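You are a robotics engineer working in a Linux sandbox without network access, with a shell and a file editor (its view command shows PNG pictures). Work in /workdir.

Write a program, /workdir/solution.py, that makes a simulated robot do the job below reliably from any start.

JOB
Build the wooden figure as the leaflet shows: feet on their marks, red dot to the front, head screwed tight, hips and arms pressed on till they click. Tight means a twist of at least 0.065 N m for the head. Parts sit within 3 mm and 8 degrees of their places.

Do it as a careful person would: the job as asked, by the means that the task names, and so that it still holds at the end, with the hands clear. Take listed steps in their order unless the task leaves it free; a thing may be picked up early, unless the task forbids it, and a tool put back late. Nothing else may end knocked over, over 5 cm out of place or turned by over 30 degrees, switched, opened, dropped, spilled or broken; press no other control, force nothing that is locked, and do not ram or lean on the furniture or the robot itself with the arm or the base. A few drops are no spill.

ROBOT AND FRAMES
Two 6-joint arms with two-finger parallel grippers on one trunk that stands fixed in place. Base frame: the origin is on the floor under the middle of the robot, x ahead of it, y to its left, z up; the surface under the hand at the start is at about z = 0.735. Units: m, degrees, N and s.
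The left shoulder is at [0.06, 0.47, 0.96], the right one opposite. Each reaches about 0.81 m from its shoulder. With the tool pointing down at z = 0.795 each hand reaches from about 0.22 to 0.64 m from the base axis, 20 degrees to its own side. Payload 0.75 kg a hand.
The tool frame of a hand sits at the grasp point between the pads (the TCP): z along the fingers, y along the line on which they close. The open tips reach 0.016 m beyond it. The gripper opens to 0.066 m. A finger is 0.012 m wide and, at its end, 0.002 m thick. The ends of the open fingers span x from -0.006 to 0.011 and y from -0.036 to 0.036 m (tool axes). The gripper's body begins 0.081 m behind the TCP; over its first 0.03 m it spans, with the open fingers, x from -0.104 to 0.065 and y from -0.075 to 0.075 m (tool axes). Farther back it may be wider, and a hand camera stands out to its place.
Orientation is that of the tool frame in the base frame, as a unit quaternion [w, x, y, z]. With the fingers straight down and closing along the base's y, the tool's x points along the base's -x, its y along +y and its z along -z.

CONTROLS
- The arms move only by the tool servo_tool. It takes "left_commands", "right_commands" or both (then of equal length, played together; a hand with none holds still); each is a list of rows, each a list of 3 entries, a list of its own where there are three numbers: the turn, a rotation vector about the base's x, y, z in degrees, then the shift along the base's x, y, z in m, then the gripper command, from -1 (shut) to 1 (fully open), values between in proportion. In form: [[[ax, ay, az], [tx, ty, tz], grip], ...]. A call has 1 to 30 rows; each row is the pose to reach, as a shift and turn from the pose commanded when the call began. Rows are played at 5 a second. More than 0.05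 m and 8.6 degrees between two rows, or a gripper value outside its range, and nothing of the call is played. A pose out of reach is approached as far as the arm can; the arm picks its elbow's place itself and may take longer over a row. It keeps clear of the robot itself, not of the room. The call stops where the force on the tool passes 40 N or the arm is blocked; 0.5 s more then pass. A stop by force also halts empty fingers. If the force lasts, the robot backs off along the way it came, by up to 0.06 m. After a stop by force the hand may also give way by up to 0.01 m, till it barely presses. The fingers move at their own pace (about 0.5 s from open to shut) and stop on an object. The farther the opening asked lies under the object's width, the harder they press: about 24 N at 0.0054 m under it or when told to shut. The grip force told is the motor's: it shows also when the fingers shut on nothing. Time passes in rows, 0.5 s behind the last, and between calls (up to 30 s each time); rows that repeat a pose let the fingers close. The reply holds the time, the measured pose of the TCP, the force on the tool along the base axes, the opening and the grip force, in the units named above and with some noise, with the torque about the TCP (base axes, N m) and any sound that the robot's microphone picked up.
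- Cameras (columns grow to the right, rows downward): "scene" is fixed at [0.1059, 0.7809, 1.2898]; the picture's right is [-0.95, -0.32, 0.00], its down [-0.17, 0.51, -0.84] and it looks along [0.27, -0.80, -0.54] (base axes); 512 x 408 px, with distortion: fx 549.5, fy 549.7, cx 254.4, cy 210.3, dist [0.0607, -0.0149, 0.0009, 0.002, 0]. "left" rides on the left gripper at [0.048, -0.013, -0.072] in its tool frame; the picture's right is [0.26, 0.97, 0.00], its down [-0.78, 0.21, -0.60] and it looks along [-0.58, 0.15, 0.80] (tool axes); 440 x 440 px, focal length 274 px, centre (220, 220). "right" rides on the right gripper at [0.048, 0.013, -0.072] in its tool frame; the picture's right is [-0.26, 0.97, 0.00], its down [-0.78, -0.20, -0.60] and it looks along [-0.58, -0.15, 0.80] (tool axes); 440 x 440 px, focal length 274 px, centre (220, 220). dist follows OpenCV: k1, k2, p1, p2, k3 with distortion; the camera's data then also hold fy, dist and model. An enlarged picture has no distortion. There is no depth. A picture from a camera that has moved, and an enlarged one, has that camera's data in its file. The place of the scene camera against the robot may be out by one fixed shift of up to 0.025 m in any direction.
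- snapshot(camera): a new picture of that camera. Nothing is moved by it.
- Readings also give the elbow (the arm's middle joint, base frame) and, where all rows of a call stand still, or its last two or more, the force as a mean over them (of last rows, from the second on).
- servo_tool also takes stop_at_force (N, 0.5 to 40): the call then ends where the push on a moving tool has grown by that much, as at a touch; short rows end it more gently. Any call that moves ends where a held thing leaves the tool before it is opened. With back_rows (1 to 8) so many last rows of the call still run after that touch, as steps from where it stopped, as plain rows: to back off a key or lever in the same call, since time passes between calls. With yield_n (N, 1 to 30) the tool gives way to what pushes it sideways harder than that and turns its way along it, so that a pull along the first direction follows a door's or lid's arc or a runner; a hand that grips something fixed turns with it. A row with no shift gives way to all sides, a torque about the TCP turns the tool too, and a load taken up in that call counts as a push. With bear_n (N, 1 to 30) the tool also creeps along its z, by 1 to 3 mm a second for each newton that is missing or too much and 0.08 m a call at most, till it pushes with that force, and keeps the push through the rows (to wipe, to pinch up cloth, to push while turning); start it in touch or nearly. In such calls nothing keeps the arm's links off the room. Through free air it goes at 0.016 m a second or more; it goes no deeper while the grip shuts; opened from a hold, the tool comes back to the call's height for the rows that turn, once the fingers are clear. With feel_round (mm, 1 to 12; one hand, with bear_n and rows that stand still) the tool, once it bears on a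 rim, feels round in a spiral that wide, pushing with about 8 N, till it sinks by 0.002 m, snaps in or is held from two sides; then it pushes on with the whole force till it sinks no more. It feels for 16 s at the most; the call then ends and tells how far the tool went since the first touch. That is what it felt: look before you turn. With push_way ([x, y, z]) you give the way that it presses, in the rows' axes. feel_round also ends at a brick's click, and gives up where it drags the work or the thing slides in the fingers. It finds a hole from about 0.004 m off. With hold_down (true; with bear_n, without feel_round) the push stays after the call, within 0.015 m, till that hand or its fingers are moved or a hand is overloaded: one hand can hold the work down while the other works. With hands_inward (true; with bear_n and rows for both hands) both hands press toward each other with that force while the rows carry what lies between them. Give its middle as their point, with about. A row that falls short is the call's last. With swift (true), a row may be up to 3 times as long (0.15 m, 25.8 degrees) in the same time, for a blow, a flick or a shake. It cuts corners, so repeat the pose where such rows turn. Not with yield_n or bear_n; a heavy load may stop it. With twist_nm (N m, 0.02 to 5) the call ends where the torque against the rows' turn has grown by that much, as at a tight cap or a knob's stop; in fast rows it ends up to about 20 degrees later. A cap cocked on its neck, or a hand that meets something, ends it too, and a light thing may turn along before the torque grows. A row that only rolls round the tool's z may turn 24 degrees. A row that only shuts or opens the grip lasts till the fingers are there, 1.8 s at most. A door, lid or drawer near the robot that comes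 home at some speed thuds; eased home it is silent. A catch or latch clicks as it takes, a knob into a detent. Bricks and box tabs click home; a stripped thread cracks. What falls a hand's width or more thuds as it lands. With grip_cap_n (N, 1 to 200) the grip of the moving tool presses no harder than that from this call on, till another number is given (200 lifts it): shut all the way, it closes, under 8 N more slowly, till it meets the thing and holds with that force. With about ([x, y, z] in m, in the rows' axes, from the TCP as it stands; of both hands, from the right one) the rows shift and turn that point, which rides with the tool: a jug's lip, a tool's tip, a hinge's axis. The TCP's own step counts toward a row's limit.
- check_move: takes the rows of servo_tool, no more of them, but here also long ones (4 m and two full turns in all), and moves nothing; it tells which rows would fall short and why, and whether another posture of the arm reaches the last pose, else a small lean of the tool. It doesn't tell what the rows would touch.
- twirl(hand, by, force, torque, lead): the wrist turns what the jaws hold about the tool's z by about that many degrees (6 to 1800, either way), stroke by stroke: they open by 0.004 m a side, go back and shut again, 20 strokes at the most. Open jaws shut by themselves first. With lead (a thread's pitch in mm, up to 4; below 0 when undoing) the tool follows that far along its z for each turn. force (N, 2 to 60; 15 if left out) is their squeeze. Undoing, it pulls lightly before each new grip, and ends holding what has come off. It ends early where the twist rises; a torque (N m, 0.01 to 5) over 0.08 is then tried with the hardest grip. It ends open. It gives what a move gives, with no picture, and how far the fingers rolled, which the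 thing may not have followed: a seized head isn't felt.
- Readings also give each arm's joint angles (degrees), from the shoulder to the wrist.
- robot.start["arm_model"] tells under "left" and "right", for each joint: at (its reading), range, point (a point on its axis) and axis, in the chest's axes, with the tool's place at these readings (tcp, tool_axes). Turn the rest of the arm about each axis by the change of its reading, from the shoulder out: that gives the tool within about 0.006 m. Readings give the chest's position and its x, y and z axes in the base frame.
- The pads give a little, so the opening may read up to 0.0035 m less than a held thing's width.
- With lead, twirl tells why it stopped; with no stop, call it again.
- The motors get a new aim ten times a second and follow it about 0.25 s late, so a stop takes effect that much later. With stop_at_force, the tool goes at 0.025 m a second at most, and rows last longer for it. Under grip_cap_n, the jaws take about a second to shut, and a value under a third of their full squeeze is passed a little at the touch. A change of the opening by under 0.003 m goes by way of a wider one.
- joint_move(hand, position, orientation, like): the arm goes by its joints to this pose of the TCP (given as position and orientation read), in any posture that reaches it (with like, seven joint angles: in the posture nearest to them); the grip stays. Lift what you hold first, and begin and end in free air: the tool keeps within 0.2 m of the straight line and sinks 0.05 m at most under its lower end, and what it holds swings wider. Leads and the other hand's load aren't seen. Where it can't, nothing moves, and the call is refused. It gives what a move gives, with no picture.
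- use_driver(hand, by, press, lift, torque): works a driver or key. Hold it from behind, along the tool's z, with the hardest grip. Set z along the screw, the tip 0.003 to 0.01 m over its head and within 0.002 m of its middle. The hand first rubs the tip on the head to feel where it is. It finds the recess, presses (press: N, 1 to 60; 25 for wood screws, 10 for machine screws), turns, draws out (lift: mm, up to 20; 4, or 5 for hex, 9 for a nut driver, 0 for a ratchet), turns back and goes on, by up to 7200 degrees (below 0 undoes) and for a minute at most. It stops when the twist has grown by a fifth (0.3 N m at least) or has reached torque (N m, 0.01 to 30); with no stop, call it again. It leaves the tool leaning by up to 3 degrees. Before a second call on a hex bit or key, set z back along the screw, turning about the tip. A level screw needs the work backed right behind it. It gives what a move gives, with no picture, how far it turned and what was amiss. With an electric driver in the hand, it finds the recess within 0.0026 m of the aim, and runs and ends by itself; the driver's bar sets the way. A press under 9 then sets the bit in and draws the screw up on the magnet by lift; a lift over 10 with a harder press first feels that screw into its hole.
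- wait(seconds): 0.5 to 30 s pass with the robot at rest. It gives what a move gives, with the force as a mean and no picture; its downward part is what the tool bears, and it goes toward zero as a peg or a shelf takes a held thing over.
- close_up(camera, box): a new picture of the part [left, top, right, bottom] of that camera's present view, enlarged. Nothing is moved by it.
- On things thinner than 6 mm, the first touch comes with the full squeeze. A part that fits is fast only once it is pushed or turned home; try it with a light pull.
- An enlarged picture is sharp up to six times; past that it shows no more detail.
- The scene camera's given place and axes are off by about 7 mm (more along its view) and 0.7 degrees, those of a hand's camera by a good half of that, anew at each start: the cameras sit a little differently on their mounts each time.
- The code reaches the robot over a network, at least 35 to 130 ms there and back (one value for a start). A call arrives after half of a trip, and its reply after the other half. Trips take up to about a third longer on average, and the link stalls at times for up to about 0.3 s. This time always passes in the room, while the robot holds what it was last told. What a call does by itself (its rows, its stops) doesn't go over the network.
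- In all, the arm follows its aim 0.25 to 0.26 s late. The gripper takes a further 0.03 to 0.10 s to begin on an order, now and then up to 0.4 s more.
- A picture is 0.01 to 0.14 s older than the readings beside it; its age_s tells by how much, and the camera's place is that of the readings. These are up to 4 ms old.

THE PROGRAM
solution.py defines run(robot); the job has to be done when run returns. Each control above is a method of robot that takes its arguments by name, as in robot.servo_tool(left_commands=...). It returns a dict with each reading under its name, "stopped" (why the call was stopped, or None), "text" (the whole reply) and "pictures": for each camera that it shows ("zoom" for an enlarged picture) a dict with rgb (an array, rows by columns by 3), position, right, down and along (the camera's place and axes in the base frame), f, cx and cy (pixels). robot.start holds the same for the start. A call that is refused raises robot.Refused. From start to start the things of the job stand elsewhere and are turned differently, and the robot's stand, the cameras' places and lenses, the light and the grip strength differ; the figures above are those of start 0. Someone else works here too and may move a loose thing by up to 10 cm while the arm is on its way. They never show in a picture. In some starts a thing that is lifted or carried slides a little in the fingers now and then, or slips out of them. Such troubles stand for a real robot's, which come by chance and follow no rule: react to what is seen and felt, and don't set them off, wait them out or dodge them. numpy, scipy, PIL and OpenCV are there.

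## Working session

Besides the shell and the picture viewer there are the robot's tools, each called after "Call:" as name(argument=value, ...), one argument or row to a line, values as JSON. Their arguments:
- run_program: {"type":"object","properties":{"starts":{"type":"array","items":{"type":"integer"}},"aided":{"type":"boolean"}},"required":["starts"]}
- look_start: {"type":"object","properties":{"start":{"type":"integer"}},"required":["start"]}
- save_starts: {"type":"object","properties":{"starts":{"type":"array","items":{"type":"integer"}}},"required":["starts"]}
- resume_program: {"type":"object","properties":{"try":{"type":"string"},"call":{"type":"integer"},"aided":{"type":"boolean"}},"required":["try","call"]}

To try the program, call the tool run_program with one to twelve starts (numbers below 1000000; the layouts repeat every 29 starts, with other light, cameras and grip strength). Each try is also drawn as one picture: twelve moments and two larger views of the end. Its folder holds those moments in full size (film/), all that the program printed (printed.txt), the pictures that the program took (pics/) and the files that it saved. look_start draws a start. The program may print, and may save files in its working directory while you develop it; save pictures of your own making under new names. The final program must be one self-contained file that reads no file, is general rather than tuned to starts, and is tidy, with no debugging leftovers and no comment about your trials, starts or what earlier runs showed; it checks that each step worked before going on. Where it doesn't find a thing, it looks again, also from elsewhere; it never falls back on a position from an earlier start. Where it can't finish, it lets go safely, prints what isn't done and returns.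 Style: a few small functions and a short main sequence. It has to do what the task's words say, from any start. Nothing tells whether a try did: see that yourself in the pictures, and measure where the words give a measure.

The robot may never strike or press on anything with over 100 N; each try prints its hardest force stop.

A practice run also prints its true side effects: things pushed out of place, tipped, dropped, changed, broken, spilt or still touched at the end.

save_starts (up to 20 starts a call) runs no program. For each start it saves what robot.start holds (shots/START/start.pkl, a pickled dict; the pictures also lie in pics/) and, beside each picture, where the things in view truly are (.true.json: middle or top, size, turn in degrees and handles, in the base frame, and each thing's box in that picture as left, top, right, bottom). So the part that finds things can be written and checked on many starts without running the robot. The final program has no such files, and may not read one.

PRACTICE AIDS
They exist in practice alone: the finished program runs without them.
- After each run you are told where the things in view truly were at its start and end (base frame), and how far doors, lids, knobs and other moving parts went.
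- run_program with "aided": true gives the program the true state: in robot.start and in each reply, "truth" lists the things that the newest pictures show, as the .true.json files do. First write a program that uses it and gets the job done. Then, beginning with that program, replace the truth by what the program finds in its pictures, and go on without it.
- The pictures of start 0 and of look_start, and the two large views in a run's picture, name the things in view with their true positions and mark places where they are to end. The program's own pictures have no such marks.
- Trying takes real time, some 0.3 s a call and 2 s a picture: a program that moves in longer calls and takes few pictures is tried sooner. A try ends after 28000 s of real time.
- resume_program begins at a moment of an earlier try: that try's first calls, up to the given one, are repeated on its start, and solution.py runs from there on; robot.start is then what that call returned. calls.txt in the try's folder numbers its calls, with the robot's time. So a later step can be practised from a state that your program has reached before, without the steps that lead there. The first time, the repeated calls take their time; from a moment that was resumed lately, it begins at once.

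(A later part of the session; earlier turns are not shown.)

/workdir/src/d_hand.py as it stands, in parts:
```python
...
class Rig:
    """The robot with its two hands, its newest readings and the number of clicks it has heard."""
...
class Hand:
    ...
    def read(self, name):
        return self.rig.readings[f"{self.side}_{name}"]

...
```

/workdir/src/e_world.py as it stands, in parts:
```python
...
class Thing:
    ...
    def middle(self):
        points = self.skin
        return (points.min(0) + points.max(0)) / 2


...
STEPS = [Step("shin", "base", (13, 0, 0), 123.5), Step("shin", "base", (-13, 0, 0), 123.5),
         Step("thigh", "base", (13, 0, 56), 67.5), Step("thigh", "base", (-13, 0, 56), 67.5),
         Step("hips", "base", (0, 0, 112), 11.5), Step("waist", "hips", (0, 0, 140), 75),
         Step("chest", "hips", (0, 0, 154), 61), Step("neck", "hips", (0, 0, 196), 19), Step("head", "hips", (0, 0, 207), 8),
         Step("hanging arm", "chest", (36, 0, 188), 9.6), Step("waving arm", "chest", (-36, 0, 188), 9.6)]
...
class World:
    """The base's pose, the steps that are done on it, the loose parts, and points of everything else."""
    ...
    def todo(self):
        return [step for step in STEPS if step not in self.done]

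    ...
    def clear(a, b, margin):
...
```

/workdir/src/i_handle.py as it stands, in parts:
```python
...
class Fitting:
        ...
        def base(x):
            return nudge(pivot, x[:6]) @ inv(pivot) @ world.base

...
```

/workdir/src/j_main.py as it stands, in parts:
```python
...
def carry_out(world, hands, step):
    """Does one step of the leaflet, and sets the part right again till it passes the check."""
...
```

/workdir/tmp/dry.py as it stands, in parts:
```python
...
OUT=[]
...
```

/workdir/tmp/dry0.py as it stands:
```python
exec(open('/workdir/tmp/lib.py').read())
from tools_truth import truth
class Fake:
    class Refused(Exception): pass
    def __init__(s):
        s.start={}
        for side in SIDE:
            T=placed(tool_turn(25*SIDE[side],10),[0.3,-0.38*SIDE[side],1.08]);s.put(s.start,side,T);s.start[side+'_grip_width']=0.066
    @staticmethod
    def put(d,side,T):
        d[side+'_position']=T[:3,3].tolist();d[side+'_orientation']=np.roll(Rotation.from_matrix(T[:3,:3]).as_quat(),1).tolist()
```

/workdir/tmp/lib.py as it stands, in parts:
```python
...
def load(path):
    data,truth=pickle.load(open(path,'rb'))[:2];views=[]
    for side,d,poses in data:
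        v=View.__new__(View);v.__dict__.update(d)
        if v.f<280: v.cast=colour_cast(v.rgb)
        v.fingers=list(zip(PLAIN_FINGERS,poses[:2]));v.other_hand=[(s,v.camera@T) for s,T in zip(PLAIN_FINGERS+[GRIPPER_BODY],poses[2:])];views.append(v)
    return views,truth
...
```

```bash
cd /workdir && cat tmp/ck.py && cat src/h_plan.py
```

```text
exec(open('/workdir/tmp/lib.py').read())
class FakeR:
    Refused=Exception
    def __init__(s,start): s.start=start
def ck(run,call):
    path=glob.glob(f'/workdir/runs/{run}/ck_{call:04d}_*.pkl')[0] if isinstance(call,int) else sorted(glob.glob(f'/workdir/runs/{run}/ck_*_{call}.pkl'))[0]
    st=pickle.load(open(path,'rb'));rig=Rig(FakeR(st['readings']));w=World();w.__dict__.update(st['world']);w.done=STEPS[:st['ndone']]
    w.loose=[Thing(d['name'],d['pose']) for d in st['things']]
    for h,d,k in zip(rig.hands,st['hands'],st['held']): h.__dict__.update(d);h.held=None if k is None else w.loose[k]
    return rig,w,st['readings'].get('truth')
def part(w,name): return [t for t in w.loose if t.name==name][0]


# ---------------------------------------------------------------- choosing grasps and viewpoints

ALL_ROUND = np.arange(0, 360, 15)

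# Where the fingers meet a part (mm), the frame in which they point down at no lean, their azimuths in it, the width
# between them, how far their tips reach past that place, and a penalty; from 1 on, the grip only serves on the table.
Grip = namedtuple("Grip", "place frame azimuths width depths penalty")


def limb_grips(*rows):
    """Grips across the limbs of a flat arm, from the rows (x, z, slope of the limb, width, penalty)."""
    return [Grip((x, 0, z), spin(1, rad(slope)) @ spin(0, rad(roll)), (0, 180), width, (4, 2.5), penalty)
            for x, z, slope, width, penalty in rows for roll in (80, 90, 100)]


def girth_grip(z, width, depths, penalty=0):
    return Grip((0, 0, z), np.eye(4), ALL_ROUND, width, depths, penalty)


def end_grip(length):
    return Grip((0, 0, length / 2), spin(0, np.pi / 2), (0, 180), length, (3.5,), 1.4)


GRIPS = {
    "shin": [girth_grip(45, 17.1, (9, 5)), girth_grip(27, 14, (4,), 1), end_grip(56)],
    "thigh": [girth_grip(39, 21.3, (10, 6)), girth_grip(16, 17, (4,), 1), end_grip(56)],
    "hips": [Grip((0, 0, 41), np.eye(4), (0, 90, 180, 270), 4.9, (8, 5), 0),
             Grip((0, 0, 9), np.eye(4), (0, 180), 30.4, (5,), 0.6), Grip((0, 0, 9), np.eye(4), (90, 270), 50, (6,), 1),
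             Grip((0, 0, 72), np.eye(4), (0, 90, 180, 270), 4.9, (4,), 1)],
    "waist": [girth_grip(7.5, 24, (4.5, 2.5)), end_grip(14)],
    "chest": [Grip((0, 0, 31), np.eye(4), (0, 180), 29.2, (11,), 0), Grip((0, 0, 11), np.eye(4), (90, 270), 38.5, (5,), 0.8),
              *(Grip((0, 0, 21), spin(0, rad(face)), (0, 180), 42, (6,), 1) for face in (-90, 90))],
    "neck": [girth_grip(6.3, 14, (3.5,)), end_grip(11)],
    "head": [girth_grip(19.5, 25.7, (11, 6)), end_grip(34)],
    "hanging arm": limb_grips((16.9, -29.5, 72.3, 12, 0), (13, -17, 72.3, 13.8, 1), (22.7, -54, 81.6, 11.8, 0.7)),
    "waving arm": limb_grips((-15.5, 1.3, 4.6, 13.8, 0), (-31, 2.6, 4.6, 12.2, 0.7), (-51.2, 13.1, 53, 11.8, 1)),
    "base": [Grip((0, 0, z), np.eye(4), (90, 270), 29.6, (9,), 0) for z in (40, 70, 100)],
    "steady": [Grip((0, 0, 9), np.eye(4), (0, 180), 30.4, (12,), 0), Grip((0, 0, 9), np.eye(4), (90, 270), 50, (9,), 0.3)],
}
SPARE, APPROACH = 0.01, 0.035

# Tool poses in a part's frame, as the hand comes to it and as the shut fingers have squared it.
Grasp = namedtuple("Grasp", "tool held width penalty")


@cache
def grasps_of(name, purpose=None):
    """The grasps at which the gripper is clear of a part."""
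    found, tree = [], cKDTree(skin_of(SHAPES[name]))
    skews = [spin(axis, rad(a)) for axis in (0, 2) for a in (-20, 20)] * ((purpose or name) in ("hips", "chest"))
    for grip in GRIPS[purpose or name]:
        azimuth, lean = grid(grip.azimuths, np.arange(-180, 180, 10))
        square = shift(*np.array(grip.place) / 1000) @ grip.frame @ tool_turn(azimuth, lean)
        variants = [(square, np.eye(4), depth, grip.penalty + 0.25 * k) for k, depth in enumerate(grip.depths)]
        variants += [(square[lean % 20 == 10], skew, grip.depths[-1], 1.3) for skew in skews]
        for turns, skew, depth, penalty in variants:
            offset = shift(0 if name == "head" else -0.0033, 0, (depth - 16) / 1000)
            centres = gripper_centres(turns @ skew @ offset, grip.width / 1000 + 0.003)
            clear = (tree.query(centres, distance_upper_bound=0.047)[0] > BALLS[:, 3]).all(1)
            found += [(T @ skew @ offset, T @ offset, grip.width / 1000, penalty) for T in turns[clear]]
    return Grasp(*map(np.array, zip(*found)))


def merit(hand, room, paths, openings):
    """How good each path of tool poses (n x k) is for reach and clearance; -inf where it will not do."""
    keys = np.c_[np.rint(paths[:, 0, :3].reshape(len(paths), -1) * 3000), np.rint(openings * 1e4)] + 0.0
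    _, first, back = np.unique(keys, axis=0, return_index=True, return_inverse=True)
    q, reach = hand.solve(paths[first])
    reach, gaps, openings = reach.min(1), np.full(len(first), 0.03), openings[first]
    gaps[WRIST * -paths[first, 0, 2, 2] + paths[first, 0, 2, 3] < TABLE + 0.046] = 0
    for k, opening in itertools.product(range(q.shape[1]), np.unique(openings)):
        alive = (reach > rad(2)) & (gaps > 0.0004) & (openings == opening)
        if alive.any():
            gaps[alive] = np.minimum(gaps[alive], room.clearance(hand, q[alive, k], opening, lift=0.004))
    score = np.minimum(reach / rad(18), 1) + 1.5 * np.sqrt(np.clip(gaps / 0.008, 0, 1))
    return np.where((reach > rad(2)) & (gaps > 0.0004), score, -np.inf)[back.ravel()]


def lean_of(T):
    """The tool's lean in degrees, counted positive where the hand camera is on the lower side."""
    return deg(np.arccos(np.clip(-T[..., 2, 2], -1, 1))) * np.where(T[..., 2, 0] < 0.1, 1, -1)


Plan = namedtuple("Plan", "score hand thing grasp held width goal drop then", defaults=[None])


def pick_merit(world, hand, thing, grasps):
    tools = thing.pose @ grasps.tool
    paths = np.stack([tools, backed(tools, 0.015), backed(tools, APPROACH), raised(tools, 0.03)], 1)
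    return merit(hand, world.room(), paths, grasps.width + SPARE) - grasps.penalty - 0.4 * (lean_of(tools) / 45) ** 2


def place_merit(world, hand, thing, tools, widths, drop):
    """Merit of lowering a part by the drop to these tool poses, letting go and drawing back."""
    low = raised(tools, 0.001)
    paths = np.stack([low, backed(low, 0.02), backed(low, 0.045)] + [raised(tools, h) for h in (drop / 2, drop + 0.003, drop + 0.016)], 1)
    return merit(hand, world.room([thing]), paths, widths + 0.006)


def plans_for(world, hands, thing, goals, step=None, handed=False):
    """Ways to take a part, from its place or the other hand, to the goal poses on the table or the figure, best first."""
    grasps, plans, screwed = grasps_of(thing.name), [], step is not None and step.name == "head"
    drop = step.slide / 1000 if step else 0.006
    for hand in hands:
        picks = -grasps.penalty if handed else pick_merit(world, hand, thing, grasps)
        usable = (picks > -np.inf) & (grasps.penalty < (1 if step else 2))
        g, k = (a.ravel() for a in np.meshgrid(np.arange(len(goals)), np.flatnonzero(usable)))
        tools = goals[g] @ grasps.held[k]
        fits = abs(lean_of(tools)) < (2 if screwed else 120)
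        g, k, tools = g[fits], k[fits], tools[fits]
        if len(k):
            score = picks[k] + place_merit(world, hand, thing, tools, grasps.width[k], drop)
            score -= 0.5 * np.minimum(abs(lean_of(tools) - 28) / 45, 1.5) ** 2 + 0.1 * screwed * hand.solve(tools)[0][:, 5]
            order = np.argsort(-score)
            best = set(order[:20 if handed else 6]) | set(order[np.unique(g[order], return_index=True)[1]])
            plans += [Plan(score[n], hand, thing, *(field[k[n]] for field in grasps[:3]), goals[g[n]], drop)
                      for n in best if score[n] > -np.inf]
    return sorted(plans, key=lambda plan: -plan.score)


def least_gaps(centres, other_centres, radii):
    return (norm(centres[..., None, :] - other_centres[..., None, :, :], axis=-1) - radii[:, None] - radii).min((-2, -1))


def meeting(world, giving, taking):
    """The giver's plan, ending at the best place in free air that suits the grasps of both hands."""
    poses = placed(np.eye(4), RANDOM.uniform((0.24, -0.15, 0.82), (0.5, 0.15, 1.1), (6000, 3)))
    poses[:, :3, :3] = Rotation.random(len(poses), RANDOM).as_matrix()
    reach = np.minimum(*(plan.hand.solve(poses @ plan.held)[1] for plan in (giving, taking)))
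    poses = poses[np.argsort(poses[:, 2, 3] - np.minimum(reach, 0.3) * 3)[:80]]
    room, score, arms = world.room([giving.thing]), giving.score + taking.score - 5 * (poses[:, 2, 3] - 0.82), []
    for plan in (giving, taking):
        tools, openings = poses @ plan.held, np.full(len(poses), plan.width + SPARE)
        score += merit(plan.hand, room, np.stack([tools, backed(tools, 0.045)], 1), openings)
        centres, radii = arm_balls(plan.hand, plan.hand.solve(tools)[0], 0)
        arms.append(centres[:, radii > 0.0125])
    score[least_gaps(*arms, radii[radii > 0.0125]) < 0.02] = -np.inf
    score[room.distance(apply(poses, load_of(giving.thing, np.eye(4)))).min(1) < 0.035] = -np.inf
    return giving._replace(score=score.max(), goal=poses[score.argmax()], then=taking)


def handover_plans(world, hands, thing, goals, step):
    """Ways for one hand to hold a part up, so that the other can take it with a grasp that serves for the step."""
    grasps, plans = grasps_of(thing.name), []
    for hand in hands:
        picks = pick_merit(world, hand, thing, grasps)
        usable = np.argsort(-picks)[:min((picks > -np.inf).sum(), 150)]
        for taking in plans_for(world, [hand.other] * (len(usable) > 0), thing, goals, step, handed=True)[:20]:
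            gaps = np.minimum(*(least_gaps(gripper_centres(grasps.held[usable], grasps.width[usable] + spare),
                                           gripper_centres(taking.held, taking.width + SPARE - spare), BALLS[:, 3])
                                for spare in (0, SPARE)))
            score = np.where(gaps > 0.003, picks[usable] + np.minimum(gaps, 0.015) / 0.005, -np.inf)
            giving = Plan(score.max(), hand, thing, *(field[usable[score.argmax()]] for field in grasps[:3]), None, 0)
            plans.append(meeting(world, giving, taking) if giving.score > -np.inf else giving)
    return [plan for plan in plans if plan.score > -np.inf]


def passable(world, plan):
    """Whether the hand has free paths to the part, and with the part to above its goal."""
    hand, thing, start = plan.hand, plan.thing, plan.thing.pose @ plan.grasp
    stops = home(hand), backed(start, APPROACH), raised(start, 0.03), raised(plan.goal @ plan.held, plan.drop + 0.016)
    q, load = hand.solve(np.array(stops))[0], load_of(thing, inv(plan.held))
    return route(hand, world.room(), q[0], q[1], plan.width + SPARE) is not None and (
        world.holds(thing.name, thing.pose) or route(hand, world.room([thing]), q[2], q[3], plan.width, load) is not None)


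def best_of(world, plans):
    """The best passable plan, or after setbacks one of the better ones; None if there is none."""
    plans = sorted(plans, key=lambda plan: 0.3 * world.setbacks * RANDOM.random() - plan.score)
    return next((plan for plan in plans[:25] if passable(world, plan)), None)


def free_spots(world, without, radius, worth):
    """Places on the bare table with that much room around them, ranked by the room and by worth(places)."""
    spots, points = MAP[::2, ::2].reshape(-1, 3), world.room(without).tree.data
    edge = ndimage.distance_transform_edt(world.ground == TABLE)[::2, ::2].ravel() * CELL
    low, tall = (cKDTree(points[points[:, 2] > TABLE + height, :2]).query(spots[:, :2])[0] for height in (-0.01, 0.12))
    spare = np.min([low, edge, spots[:, 0] - STAND[0]], 0) - radius
    score, chosen = np.minimum(spare, 0.04) + 0.5 * np.minimum(tall - radius, 0.13) + worth(spots), []
    for k in np.argsort(-np.where(spare > 0.005, score, -9))[:(spare > 0.005).sum()]:
        if len(chosen) < 14 and all(norm(spots[k] - spot) > 0.035 for spot in chosen):
            chosen.append(spots[k])
    return chosen


def reaches_to(places):
    """The level distances of places from the nearer and from the farther shoulder."""
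    return np.sort([norm((places - shoulder(side))[..., :2], axis=-1) for side in SIDE], 0)


def resting_poses(world, thing):
    """Sets of poses at free spots, turned every way, in which a part stands upright or lies as it did."""
    rests = [np.eye(4)] * (not thing.name.endswith("arm")) + [placed(thing.pose, np.zeros(3))] * int(thing.pose[2, 2] < 0.45)
    sets = []
    for rest in rests:
        points = apply(rest, skin_of(thing.shape))
        middle = np.r_[(points.min(0) + points.max(0))[:2] / 2, points[:, 2].min()]
        spots = free_spots(world, [thing], norm((points - middle)[:, :2], axis=1).max(),
                           lambda places: np.minimum(places[:, 0], 0.27) - 0.5 * np.maximum(reaches_to(places)[1], 0.56))
        sets += [(k, shift(*spot) @ spin(2, rad(ALL_ROUND[::2])) @ shift(*-middle) @ rest) for k, spot in enumerate(spots)]
    return [poses for _, poses in sorted(sets, key=lambda item: item[0])]


def standing_plans(world, hands, thing):
    """Ways to take a part and to stand it upright, or lay an arm flat, at its own place."""
    upright = shift(*thing.middle[:2], TABLE) @ spin(2, rad(ALL_ROUND[::3]))
    return plans_for(world, hands, thing, thing.pose[None] if thing.name.endswith("arm") else upright)


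def relay_plans(world, hands, thing, onward):
    """Ways to put a part elsewhere on the table, scored also by the plans that onward(part) then finds."""
    found, pose = [], thing.pose
    for count, goals in enumerate(resting_poses(world, thing)):
        scores = {}
        for plan in plans_for(world, hands, thing, goals):
            key = 0 if thing.name in ROUND and goals[0, 2, 2] > 0.99 else plan.goal.tobytes()
            if key not in scores:
                thing.pose = plan.goal
                scores[key], thing.pose = max((after.score for after in onward(thing)), default=-np.inf), pose
            found += [plan._replace(score=min(plan.score, scores[key]))] * int(scores[key] > -np.inf)
        if any(plan.score > 4 - 0.25 * count for plan in found):
            break
    return found


def handiness(places, fronts=(-1, 0)):
    """How well both hands can work on a figure that stands at these places and faces these ways; 0 at best."""
    near, far = reaches_to(places)
    askew = np.arccos(np.clip(-np.asarray(fronts)[..., 0], -1, 1))
    flaws = (near - 0.505) / 0.01, (far - 0.6) / 0.06, (0.3 - places[..., 0]) / 0.05, askew / rad(35) - 0.2
    return -sum(np.maximum(flaw, 0) for flaw in flaws)


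def in_the_way(things, places):
    """For each thing, whether it would be in the way of the base at each of the places."""
    return np.array([cKDTree(thing.skin[:, :2]).query(places[..., :2])[0] < 0.071 for thing in things])


def standing_of(base, facing=True):
    """How handy the base is where it stands; low if it is not flat on the table."""
    return handiness(base.pose[:3, 3], base.pose[:2, 1] if facing else (-1, 0)) - 6 * perched(base.pose)


def base_site(world, base):
    """The handiest place for the base at which few parts are in the way; its present place if that is nearly as good."""
    def worth(places):
        crowd = in_the_way([thing for thing in world.loose if thing is not base], places).sum(0)
        return handiness(places) - 0.5 * crowd - 2 * norm((places - base.pose[:3, 3])[..., :2], axis=-1)

    spots = free_spots(world, world.loose, 0.062, lambda places: 0.1 * worth(places))
    return spots[0] if spots and worth(spots[0]) > standing_of(base, False) + 0.6 else base.pose[:3, 3]


def base_plans(world, hands, base, site):
    """Ways to bring the base to the site and to turn it to face the robot, or at least more nearly so."""
    goals = shift(*site[:2], DISC) @ spin(2, rad(90 + np.array([0, -15, 15, -45, 45, -90, 90, -135, 135, 180])))
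    gains = handiness(goals[:, :3, 3], goals[:, :2, 1]) - standing_of(base)
    return [plan._replace(score=plan.score + 1.5 * handiness(site, plan.goal[:2, 1]))
            for plan in plans_for(world, hands, base, goals[gains > 0.4])]


def observer_post(world, hand, tools, point):
    """A pose from which the other hand sees the point from the side while this hand passes these poses."""
    observer = hand.other
    azimuth, lean, roll, distance, dip = grid(ALL_ROUND, (5, 20, 35, 50), (-35, 0, 35), (0.17, 0.22, 0.29), (4, 20))
    poses = observer.aimed(point, tool_turn(azimuth, lean, roll), distance, dip)
    q, reach = observer.solve(poses)
    sight = unit((poses @ observer.mount)[:, :3, 3] - point)
    own = unit(((tools[0] @ hand.mount)[:3, 3] - point) * [1, 1, 0])
    score = (2 * np.minimum(abs(sight @ np.cross(own, UP)), 0.9) - 2.5 * abs(sight[:, 2] - 0.2) - 3 * distance
             + 0.4 * np.minimum(reach / rad(15), 1) - abs(roll) / 300 - 0.05 * abs(q - observer.q).max(1))
    worker = hand.solve(tools)[0]
    things = [thing.skin for thing in world.figure + world.loose if thing is not hand.held]
    room = Room([world.fixed, arm_skin(hand, worker, 0.04)] + things)
    blinds = Room([arm_skin(hand, worker[0], hand.opening, 0)] + things)
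    order = np.argsort(-np.where(reach > rad(4), score, -99))[:(reach > rad(4)).sum()]
    for batch in np.array_split(order, len(order) // 60 + 1):
        rays = point + sight[batch, None] * np.linspace(0.03, 0.15, 21)[:, None]
        good = (room.clearance(observer, q[batch], observer.opening) > 0.014) & (blinds.distance(rays).min(1) > 0.006)
        for k in batch[good][:3]:
            if route(observer, world.room([hand.held], observer), observer.q, q[k], observer.opening) is not None:
                return poses[k]
    raise Trouble("there is no place to watch from")
```

```bash
cd /workdir && cat > tmp/t40.py <<'E'
import time
exec(open('/workdir/tmp/dry.py').read().split("if __name__")[0])
class FakeR:
    Refused=Exception
    def __init__(s,start): s.start=start
def ck(run,call):
    path=glob.glob(f'/workdir/runs/{run}/ck_{call:04d}_*.pkl')[0]
    st=pickle.load(open(path,'rb'));rig=Rig(FakeR(st['readings']));w=World();w.__dict__.update(st['world']);w.done=STEPS[:st['ndone']]
    w.loose=[Thing(d['name'],d['pose']) for d in st['things']]
    for h,d,k in zip(rig.hands,st['hands'],st['held']): h.__dict__.update(d);h.held=None if k is None else w.loose[k]
    return rig,w
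rig,w=ck(sys.argv[1],int(sys.argv[2]));H=rig.hands
print([(t.name,t.middle.round(3)) for t in w.loose],w.base[:3,3],w.setbacks)
w.setbacks=1
t0=time.time()
while w.todo:
    try: carry_out(w,H,w.todo[0])
    except Trouble as e: print('!!',e);break
    print(OUT,time.time()-t0);OUT.clear()
E
ls runs/024_start15/ck_*; timeout 550 python3 tmp/t40.py 024_start15 961
```

```text
runs/024_start15/ck_0037_survey.pkl
runs/024_start15/ck_0154_shift.pkl
runs/024_start15/ck_0198_step0.pkl
runs/024_start15/ck_0251_clear.pkl
runs/024_start15/ck_0272_survey.pkl
runs/024_start15/ck_0340_shift.pkl
runs/024_start15/ck_0340_step0.pkl
runs/024_start15/ck_0381_step1.pkl
runs/024_start15/ck_0475_clear.pkl
runs/024_start15/ck_0501_survey.pkl
runs/024_start15/ck_0525_step1.pkl
runs/024_start15/ck_0555_step2.pkl
runs/024_start15/ck_0604_step3.pkl
runs/024_start15/ck_0644_step4.pkl
runs/024_start15/ck_0661_clear.pkl
runs/024_start15/ck_0693_survey.pkl
runs/024_start15/ck_0735_step4.pkl
runs/024_start15/ck_0776_clear.pkl
runs/024_start15/ck_0776_step5.pkl
runs/024_start15/ck_0799_survey.pkl
runs/024_start15/ck_0878_clear.pkl
runs/024_start15/ck_0878_step5.pkl
runs/024_start15/ck_0897_survey.pkl
runs/024_start15/ck_0961_step5.pkl
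[('neck', array([ 0.35, -0.13,  0.74])), ('head', array([ 0.51, -0.24,  0.77])), ('waving arm', array([ 0.43, -0.18,  0.74])), ('chest', array([ 0.59, -0.21,  0.77])), ('hanging arm', array([0.4 , 0.26, 0.74])), ('waist', array([ 0.66, -0.17,  0.74]))] [0.38 0.09 0.76] 2
['che>R4.1', 'waiR3.4'] 5.69122838973999
['che>R4.5', 'cheL4.5'] 8.45696759223938
['necR3.7'] 9.31999158859253
['hea>R4.3', 'heaL4.3'] 19.1925687789917
['hanL3.3'] 19.94317317008972
['wavR3.9'] 20.673268795013428
```

Call:
run_program(
  starts=[21,22,23,24,26,27,28,15],
  aided=true,
)

```text
start 21: the program ran to its end; ended at 525 s after 399 calls; force stops 8, the hardest at 40 N; side effects: none; picture: runs/025_start21/film.png
truly, at the start (base frame, m): figure base middle [0.474, 0.0, 0.807], turned -135.0 degrees; shin with foot middle [0.531, -0.151, 0.763], turned -129.0 degrees; thigh middle [0.637, 0.165, 0.763], turned 45.0 degrees; shin with foot middle [0.369, 0.039, 0.763], turned 62.0 degrees; thigh middle [0.524, -0.086, 0.763], turned -89.0 degrees; waist ball middle [0.407, -0.303, 0.742], turned -49.0 degrees; chest piece middle [0.494, -0.213, 0.756], turned -159.0 degrees; neck middle [0.58, -0.136, 0.74], turned -136.0 degrees; hips with spine middle [0.415, -0.182, 0.798], turned 37.0 degrees; head middle [0.337, -0.193, 0.764], turned 34.0 degrees; hanging arm middle [0.53, 0.154, 0.742], turned 131.0 degrees; waving arm middle [0.316, -0.054, 0.742], turned -156.0 degrees; trunk parts board middle [0.405, -0.175, 0.749], turned -135.0 degrees; leaflet middle [0.66, -0.243, 0.868], turned -135.0 degrees; leg parts board middle [0.633, 0.053, 0.751], turned -135.0 degrees
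truly, at the end (base frame, m): figure base middle [0.468, 0.005, 0.807], turned -135.0 degrees; shin with foot middle [0.531, -0.151, 0.763], turned -129.0 degrees; thigh middle [0.637, 0.165, 0.763], turned 45.0 degrees; shin with foot middle [0.369, 0.039, 0.763], turned 62.0 degrees; thigh middle [0.524, -0.086, 0.763], turned -89.0 degrees; waist ball middle [0.407, -0.303, 0.742], turned -49.0 degrees; chest piece middle [0.494, -0.213, 0.756], turned -159.0 degrees; neck middle [0.58, -0.136, 0.74], turned -136.0 degrees; hips with spine middle [0.415, -0.182, 0.798], turned 37.0 degrees; head middle [0.337, -0.193, 0.764], turned 34.0 degrees; hanging arm middle [0.53, 0.154, 0.742], turned 131.0 degrees; waving arm middle [0.402, 0.099, 0.742], turned -127.0 degrees; leg parts board middle [0.633, 0.053, 0.751], turned -135.0 degrees; trunk parts board middle [0.405, -0.175, 0.749], turned -135.0 degrees; leaflet middle [0.66, -0.243, 0.868], turned -135.0 degrees; yellow t-shirt middle [0.793, 0.224, 0.761], its own corners (two of the hem, then the upper outer ends) [[0.8, 0.206, 0.736], [0.817, 0.271, 0.736], [0.827, 0.312, 0.74], [0.788, 0.126, 0.736]], the middle of its top edge [0.874, 0.306, 0.736], 24% lying open
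Setback: the left hand was stopped: stopped in row 13 (left hand): the force on the tool passed its limit at 40 N (the readings are from after the stop); the commanded pose is now the measured one
Setback: the left hand was stopped: stopped in row 12 (left hand): the force on the tool passed its limit at 40 N (the readings are from after the stop); the commanded pose is now the measured one
Setback: the left hand was stopped: stopped in row 13 (left hand): the force on the tool passed its limit at 40 N (the readings are from after the stop); the commanded pose is now the measured one
CAPPED

start 22: the program ran to its end; ended at 1069 s after 790 calls; force stops 0; side effects: none; picture: runs/025_start22/film.png
truly, at the start (base frame, m): figure base middle [0.373, 0.081, 0.807], turned -85.0 degrees; shin with foot middle [0.27, 0.079, 0.763], turned 164.0 degrees; thigh middle [0.492, 0.148, 0.763], turned -83.0 degrees; shin with foot middle [0.504, 0.052, 0.763], turned -119.0 degrees; thigh middle [0.493, 0.307, 0.763], turned -45.0 degrees; waist ball middle [0.479, -0.18, 0.742], turned 9.0 degrees; chest piece middle [0.516, -0.127, 0.768], turned 168.0 degrees; neck middle [0.528, 0.111, 0.74], turned 67.0 degrees; hips with spine middle [0.347, -0.186, 0.786], turned -18.0 degrees; head middle [0.424, -0.137, 0.764], turned -90.0 degrees; hanging arm middle [0.316, 0.245, 0.742], turned -166.0 degrees; waving arm middle [0.308, -0.102, 0.742], turned -149.0 degrees; leg parts board middle [0.46, 0.235, 0.751], turned -90.0 degrees; trunk parts board middle [0.46, -0.087, 0.749], turned -90.0 degrees; leaflet middle [0.69, 0.066, 0.868], turned -90.0 degrees; yellow t-shirt middle [0.452, 0.469, 0.761], its own corners (two of the hem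, then the upper outer ends) [[0.47, 0.461, 0.736], [0.436, 0.52, 0.736], [0.414, 0.556, 0.74], [0.518, 0.396, 0.736]], the middle of its top edge [0.452, 0.584, 0.736], 24% lying open
truly, at the end (base frame, m): figure base middle [0.379, 0.073, 0.807], turned -88.0 degrees; shin with foot middle [0.37, 0.086, 0.783], turned -87.0 degrees; thigh middle [0.379, 0.06, 0.839], turned 159.0 degrees; shin with foot middle [0.37, 0.06, 0.783], turned -90.0 degrees; thigh middle [0.379, 0.086, 0.839], turned 171.0 degrees; waist ball middle [0.378, 0.073, 0.902], turned -15.0 degrees; chest piece middle [0.378, 0.073, 0.93], turned -88.0 degrees; neck middle [0.378, 0.073, 0.957], turned 119.0 degrees; hips with spine middle [0.379, 0.073, 0.919], turned -88.0 degrees; head middle [0.379, 0.073, 0.979], turned -100.0 degrees; hanging arm middle [0.377, 0.121, 0.899], turned -89.0 degrees; waving arm middle [0.381, 0.002, 0.965], turned -88.0 degrees; yellow t-shirt middle [0.452, 0.469, 0.761], its own corners (two of the hem, then the upper outer ends) [[0.47, 0.461, 0.736], [0.436, 0.52, 0.736], [0.414, 0.556, 0.74], [0.518, 0.396, 0.736]], the middle of its top edge [0.452, 0.584, 0.736], 24% lying open; leg parts board middle [0.46, 0.235, 0.751], turned -90.0 degrees
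The figure is built.

start 23: the program ran to its end; ended at 578 s after 446 calls; force stops 11, the hardest at 40 N; side effects: none; picture: runs/025_start23/film.png
truly, at the start (base frame, m): figure base middle [0.38, -0.018, 0.807], turned -88.0 degrees; shin with foot middle [0.254, -0.13, 0.763], turned -22.0 degrees; thigh middle [0.416, 0.2, 0.763], turned -64.0 degrees; shin with foot middle [0.54, -0.078, 0.763], turned 37.0 degrees; thigh middle [0.285, 0.009, 0.763], turned 62.0 degrees; waist ball middle [0.474, -0.087, 0.742], turned -92.0 degrees; chest piece middle [0.504, -0.25, 0.768], turned 80.0 degrees; neck middle [0.26, 0.093, 0.74], turned 174.0 degrees; hips with spine middle [0.547, 0.045, 0.786], turned 15.0 degrees; head middle [0.443, -0.264, 0.764], turned 102.0 degrees; hanging arm middle [0.34, 0.142, 0.742], turned 167.0 degrees; waving arm middle [0.334, -0.192, 0.742], turned -115.0 degrees; trunk parts board middle [0.466, -0.2, 0.749], turned -91.0 degrees; leg parts board middle [0.46, 0.135, 0.751], turned -90.0 degrees
truly, at the end (base frame, m): figure base middle [0.379, -0.015, 0.807], turned -94.0 degrees; shin with foot middle [0.254, -0.13, 0.763], turned -22.0 degrees; thigh middle [0.416, 0.2, 0.763], turned -64.0 degrees; shin with foot middle [0.54, -0.078, 0.763], turned 37.0 degrees; thigh middle [0.285, 0.009, 0.763], turned 62.0 degrees; waist ball middle [0.474, -0.087, 0.742], turned -92.0 degrees; chest piece middle [0.504, -0.25, 0.768], turned 80.0 degrees; neck middle [0.26, 0.093, 0.74], turned 174.0 degrees; hips with spine middle [0.547, 0.045, 0.786], turned 15.0 degrees; head middle [0.443, -0.264, 0.764], turned 102.0 degrees; hanging arm middle [0.34, 0.142, 0.742], turned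 167.0 degrees; waving arm middle [0.334, -0.192, 0.742], turned -115.0 degrees; leg parts board middle [0.46, 0.135, 0.751], turned -90.0 degrees; trunk parts board middle [0.466, -0.2, 0.749], turned -91.0 degrees; leaflet middle [0.689, -0.055, 0.868], turned -90.0 degrees; yellow t-shirt middle [0.452, 0.369, 0.761], its own corners (two of the hem, then the upper outer ends) [[0.47, 0.361, 0.736], [0.436, 0.419, 0.736], [0.414, 0.456, 0.74], [0.519, 0.296, 0.736]], the middle of its top edge [0.452, 0.484, 0.736], 24% lying open
Setback: the left hand did not get to its place
Setback: the left hand did not get to its place
Setback: the left hand did not get to its place
CAPPED

start 24: the program ran to its end; ended at 955 s after 749 calls; force stops 0; side effects: none; picture: runs/025_start24/film.png
truly, at the start (base frame, m): figure base middle [0.31, -0.02, 0.807], turned -174.0 degrees; shin with foot middle [0.468, 0.031, 0.763], turned 12.0 degrees; thigh middle [0.489, -0.064, 0.763], turned 93.0 degrees; shin with foot middle [0.413, 0.029, 0.763], turned -74.0 degrees; thigh middle [0.442, 0.238, 0.763], turned -14.0 degrees; waist ball middle [0.539, 0.029, 0.742], turned -117.0 degrees; chest piece middle [0.547, -0.198, 0.756], turned -100.0 degrees; neck middle [0.44, -0.047, 0.74], turned 177.0 degrees; hips with spine middle [0.449, -0.207, 0.798], turned -99.0 degrees; head middle [0.424, -0.236, 0.764], turned -90.0 degrees; hanging arm middle [0.347, 0.148, 0.742], turned 176.0 degrees; waving arm middle [0.31, -0.158, 0.742], turned -123.0 degrees; trunk parts board middle [0.46, -0.186, 0.749], turned -90.0 degrees; leg parts board middle [0.46, 0.135, 0.751], turned -90.0 degrees; leaflet middle [0.694, -0.059, 0.868], turned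 -92.0 degrees; yellow t-shirt middle [0.452, 0.369, 0.761], its own corners (two of the hem, then the upper outer ends) [[0.47, 0.361, 0.736], [0.436, 0.42, 0.736], [0.414, 0.456, 0.74], [0.518, 0.296, 0.736]], the middle of its top edge [0.452, 0.484, 0.736], 24% lying open
truly, at the end (base frame, m): figure base middle [0.32, -0.031, 0.807], turned -88.0 degrees; shin with foot middle [0.31, -0.019, 0.783], turned -87.0 degrees; thigh middle [0.32, -0.044, 0.839], turned 99.0 degrees; shin with foot middle [0.311, -0.045, 0.783], turned -86.0 degrees; thigh middle [0.319, -0.018, 0.839], turned -157.0 degrees; waist ball middle [0.32, -0.032, 0.902], turned -169.0 degrees; chest piece middle [0.32, -0.032, 0.93], turned -86.0 degrees; neck middle [0.32, -0.032, 0.957], turned 121.0 degrees; hips with spine middle [0.32, -0.031, 0.919], turned -87.0 degrees; head middle [0.32, -0.031, 0.979], turned -97.0 degrees; hanging arm middle [0.316, 0.016, 0.899], turned -84.0 degrees; waving arm middle [0.324, -0.103, 0.965], turned -88.0 degrees; yellow t-shirt middle [0.452, 0.369, 0.761], its own corners (two of the hem, then the upper outer ends) [[0.47, 0.361, 0.736], [0.436, 0.42, 0.736], [0.414, 0.456, 0.74], [0.518, 0.296, 0.736]], the middle of its top edge [0.452, 0.484, 0.736], 24% lying open; trunk parts board middle [0.459, -0.186, 0.749], turned -90.0 degrees; leg parts board middle [0.46, 0.135, 0.751], turned -90.0 degrees
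The figure is built.

start 26: the program ran to its end; ended at 991 s after 780 calls; force stops 0; side effects: none; picture: runs/025_start26/film.png
truly, at the start (base frame, m): figure base middle [0.381, 0.089, 0.807], turned -84.0 degrees; shin with foot middle [0.453, 0.319, 0.763], turned -173.0 degrees; thigh middle [0.528, 0.097, 0.763], turned 157.0 degrees; shin with foot middle [0.25, -0.02, 0.763], turned 41.0 degrees; thigh middle [0.57, 0.325, 0.763], turned 35.0 degrees; waist ball middle [0.435, -0.095, 0.754], turned 81.0 degrees; chest piece middle [0.521, -0.03, 0.768], turned -66.0 degrees; neck middle [0.254, -0.115, 0.74], turned 119.0 degrees; hips with spine middle [0.526, -0.18, 0.786], turned -5.0 degrees; head middle [0.438, -0.155, 0.764], turned 21.0 degrees; hanging arm middle [0.309, 0.249, 0.742], turned -158.0 degrees; waving arm middle [0.326, -0.072, 0.742], turned -93.0 degrees; leg parts board middle [0.46, 0.235, 0.751], turned -90.0 degrees; trunk parts board middle [0.46, -0.087, 0.749], turned -90.0 degrees; leaflet middle [0.677, 0.071, 0.868], turned -93.0 degrees; yellow t-shirt middle [0.452, 0.469, 0.761], its own corners (two of the hem, then the upper outer ends) [[0.47, 0.461, 0.736], [0.436, 0.52, 0.736], [0.414, 0.556, 0.74], [0.518, 0.396, 0.736]], the middle of its top edge [0.452, 0.584, 0.736], 24% lying open
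truly, at the end (base frame, m): figure base middle [0.385, 0.087, 0.807], turned -86.0 degrees; shin with foot middle [0.377, 0.073, 0.783], turned -85.0 degrees; thigh middle [0.386, 0.074, 0.839], turned -103.0 degrees; shin with foot middle [0.376, 0.099, 0.783], turned -86.0 degrees; thigh middle [0.384, 0.099, 0.839], turned 44.0 degrees; waist ball middle [0.385, 0.086, 0.902], turned -161.0 degrees; chest piece middle [0.385, 0.087, 0.93], turned -85.0 degrees; neck middle [0.385, 0.087, 0.957], turned 34.0 degrees; hips with spine middle [0.385, 0.087, 0.919], turned 95.0 degrees; head middle [0.385, 0.087, 0.979], turned 15.0 degrees; hanging arm middle [0.381, 0.134, 0.899], turned -86.0 degrees; waving arm middle [0.391, 0.016, 0.965], turned -86.0 degrees; yellow t-shirt middle [0.452, 0.469, 0.761], its own corners (two of the hem, then the upper outer ends) [[0.47, 0.461, 0.736], [0.436, 0.52, 0.736], [0.414, 0.556, 0.74], [0.518, 0.396, 0.736]], the middle of its top edge [0.452, 0.584, 0.736], 24% lying open; leg parts board middle [0.46, 0.235, 0.751], turned -90.0 degrees
The figure is built.

start 27: the program ran to its end; ended at 1122 s after 840 calls; force stops 0; side effects: none; picture: runs/025_start27/film.png
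truly, at the start (base frame, m): figure base middle [0.473, 0.089, 0.807], turned -178.0 degrees; shin with foot middle [0.51, 0.333, 0.763], turned 123.0 degrees; thigh middle [0.258, 0.192, 0.763], turned 91.0 degrees; shin with foot middle [0.3, 0.062, 0.763], turned 37.0 degrees; thigh middle [0.574, 0.307, 0.763], turned -2.0 degrees; waist ball middle [0.251, -0.117, 0.742], turned 66.0 degrees; chest piece middle [0.527, -0.048, 0.768], turned 58.0 degrees; neck middle [0.463, -0.129, 0.752], turned -49.0 degrees; hips with spine middle [0.527, -0.144, 0.798], turned -117.0 degrees; head middle [0.411, -0.123, 0.764], turned -87.0 degrees; hanging arm middle [0.322, 0.18, 0.742], turned 174.0 degrees; waving arm middle [0.329, -0.075, 0.742], turned -125.0 degrees; leg parts board middle [0.46, 0.235, 0.751], turned -90.0 degrees; trunk parts board middle [0.46, -0.087, 0.749], turned -90.0 degrees; leaflet middle [0.683, 0.041, 0.868], turned -88.0 degrees; yellow t-shirt middle [0.452, 0.469, 0.761], its own corners (two of the hem, then the upper outer ends) [[0.47, 0.461, 0.736], [0.436, 0.519, 0.736], [0.414, 0.556, 0.74], [0.519, 0.396, 0.736]], the middle of its top edge [0.452, 0.584, 0.736], 24% lying open
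truly, at the end (base frame, m): figure base middle [0.316, 0.052, 0.807], turned -92.0 degrees; shin with foot middle [0.308, 0.065, 0.783], turned -91.0 degrees; thigh middle [0.315, 0.039, 0.839], turned 106.0 degrees; shin with foot middle [0.306, 0.039, 0.783], turned -94.0 degrees; thigh middle [0.316, 0.065, 0.839], turned 161.0 degrees; waist ball middle [0.316, 0.052, 0.902], turned -18.0 degrees; chest piece middle [0.316, 0.052, 0.93], turned -94.0 degrees; neck middle [0.315, 0.052, 0.957], turned -89.0 degrees; hips with spine middle [0.316, 0.052, 0.919], turned -94.0 degrees; head middle [0.316, 0.052, 0.979], turned 52.0 degrees; hanging arm middle [0.318, 0.1, 0.899], turned -90.0 degrees; waving arm middle [0.313, -0.019, 0.965], turned -90.0 degrees; yellow t-shirt middle [0.452, 0.469, 0.761], its own corners (two of the hem, then the upper outer ends) [[0.47, 0.461, 0.736], [0.436, 0.519, 0.736], [0.414, 0.556, 0.74], [0.519, 0.396, 0.736]], the middle of its top edge [0.452, 0.584, 0.736], 24% lying open; leg parts board middle [0.46, 0.235, 0.751], turned -90.0 degrees
The figure is built.

start 28: the program ran to its end; ended at 933 s after 746 calls; force stops 0; side effects: none; picture: runs/025_start28/film.png
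truly, at the start (base frame, m): figure base middle [0.365, -0.027, 0.807], turned -87.0 degrees; shin with foot middle [0.248, 0.104, 0.763], turned 115.0 degrees; thigh middle [0.319, 0.215, 0.763], turned 8.0 degrees; shin with foot middle [0.545, -0.017, 0.763], turned 21.0 degrees; thigh middle [0.406, 0.131, 0.775], turned -179.0 degrees; waist ball middle [0.412, -0.284, 0.742], turned -56.0 degrees; chest piece middle [0.5, -0.125, 0.768], turned -21.0 degrees; neck middle [0.465, -0.039, 0.74], turned 119.0 degrees; hips with spine middle [0.557, -0.242, 0.786], turned 63.0 degrees; head middle [0.424, -0.237, 0.764], turned -90.0 degrees; hanging arm middle [0.335, 0.132, 0.742], turned -171.0 degrees; leg parts board middle [0.455, 0.123, 0.751], turned -98.0 degrees; trunk parts board middle [0.46, -0.187, 0.749], turned -90.0 degrees; leaflet middle [0.689, -0.055, 0.868], turned -90.0 degrees; yellow t-shirt middle [0.452, 0.369, 0.761], its own corners (two of the hem, then the upper outer ends) [[0.47, 0.361, 0.736], [0.436, 0.419, 0.736], [0.414, 0.456, 0.74], [0.519, 0.296, 0.736]], the middle of its top edge [0.452, 0.484, 0.736], 24% lying open
truly, at the end (base frame, m): figure base middle [0.317, -0.036, 0.807], turned -91.0 degrees; shin with foot middle [0.308, -0.023, 0.783], turned -89.0 degrees; thigh middle [0.317, -0.022, 0.839], turned -120.0 degrees; shin with foot middle [0.308, -0.049, 0.783], turned -93.0 degrees; thigh middle [0.316, -0.049, 0.839], turned -173.0 degrees; waist ball middle [0.317, -0.036, 0.902], turned 136.0 degrees; chest piece middle [0.317, -0.036, 0.93], turned -90.0 degrees; neck middle [0.317, -0.035, 0.957], turned 75.0 degrees; hips with spine middle [0.317, -0.036, 0.919], turned -90.0 degrees; head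 middle [0.317, -0.036, 0.979], turned 86.0 degrees; hanging arm middle [0.317, 0.012, 0.899], turned -89.0 degrees; waving arm middle [0.317, -0.106, 0.965], turned -90.0 degrees; yellow t-shirt middle [0.452, 0.369, 0.761], its own corners (two of the hem, then the upper outer ends) [[0.47, 0.361, 0.736], [0.436, 0.419, 0.736], [0.414, 0.456, 0.74], [0.519, 0.296, 0.736]], the middle of its top edge [0.452, 0.484, 0.736], 24% lying open; trunk parts board middle [0.46, -0.187, 0.749], turned -90.0 degrees
The figure is built.

start 15: the program ran to its end; ended at 1475 s after 1113 calls; force stops 4, the hardest at 40 N; side effects: none; picture: runs/025_start15/film.png
truly, at the start (base frame, m): figure base middle [0.433, -0.027, 0.807], turned 5.0 degrees; shin with foot middle [0.54, 0.231, 0.763], turned 5.0 degrees; thigh middle [0.55, 0.104, 0.775], turned -115.0 degrees; shin with foot middle [0.613, 0.205, 0.763], turned -70.0 degrees; thigh middle [0.597, -0.019, 0.763], turned 127.0 degrees; waist ball middle [0.652, -0.183, 0.742], turned 109.0 degrees; chest piece middle [0.584, -0.223, 0.768], turned -49.0 degrees; neck middle [0.343, -0.142, 0.74], turned 156.0 degrees; hips with spine middle [0.604, 0.031, 0.786], turned -12.0 degrees; head middle [0.506, -0.246, 0.764], turned -90.0 degrees; hanging arm middle [0.454, 0.114, 0.742], turned -171.0 degrees; waving arm middle [0.427, -0.194, 0.742], turned -127.0 degrees; leg parts board middle [0.59, 0.131, 0.751], turned -88.0 degrees; trunk parts board middle [0.56, -0.187, 0.749], turned -90.0 degrees; yellow t-shirt middle [0.552, 0.369, 0.761], its own corners (two of the hem, then the upper outer ends) [[0.57, 0.361, 0.736], [0.536, 0.419, 0.736], [0.514, 0.456, 0.74], [0.619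, 0.296, 0.736]], the middle of its top edge [0.552, 0.484, 0.736], 24% lying open
truly, at the end (base frame, m): figure base middle [0.385, 0.099, 0.807], turned -90.0 degrees; shin with foot middle [0.376, 0.086, 0.783], turned -90.0 degrees; thigh middle [0.385, 0.112, 0.839], turned 5.0 degrees; shin with foot middle [0.375, 0.112, 0.783], turned -90.0 degrees; thigh middle [0.384, 0.086, 0.839], turned 172.0 degrees; waist ball middle [0.385, 0.099, 0.902], turned 179.0 degrees; chest piece middle [0.385, 0.099, 0.93], turned -92.0 degrees; neck middle [0.385, 0.099, 0.957], turned -123.0 degrees; hips with spine middle [0.385, 0.099, 0.919], turned -92.0 degrees; head middle [0.385, 0.099, 0.979], turned 19.0 degrees; hanging arm middle [0.387, 0.147, 0.899], turned -90.0 degrees; waving arm middle [0.385, 0.028, 0.965], turned -88.0 degrees; yellow t-shirt middle [0.552, 0.369, 0.761], its own corners (two of the hem, then the upper outer ends) [[0.57, 0.361, 0.736], [0.536, 0.419, 0.736], [0.514, 0.456, 0.74], [0.619, 0.296, 0.736]], the middle of its top edge [0.552, 0.484, 0.736], 24% lying open
Setback: the left hand was stopped: stopped in row 2 (left hand): the force on the tool passed its limit at 40 N (the readings are from after the stop); the commanded pose is now the measured one
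Setback: there is no way to bring the waist to the figure
Setback: the chest is not where it was
The figure is built.
```

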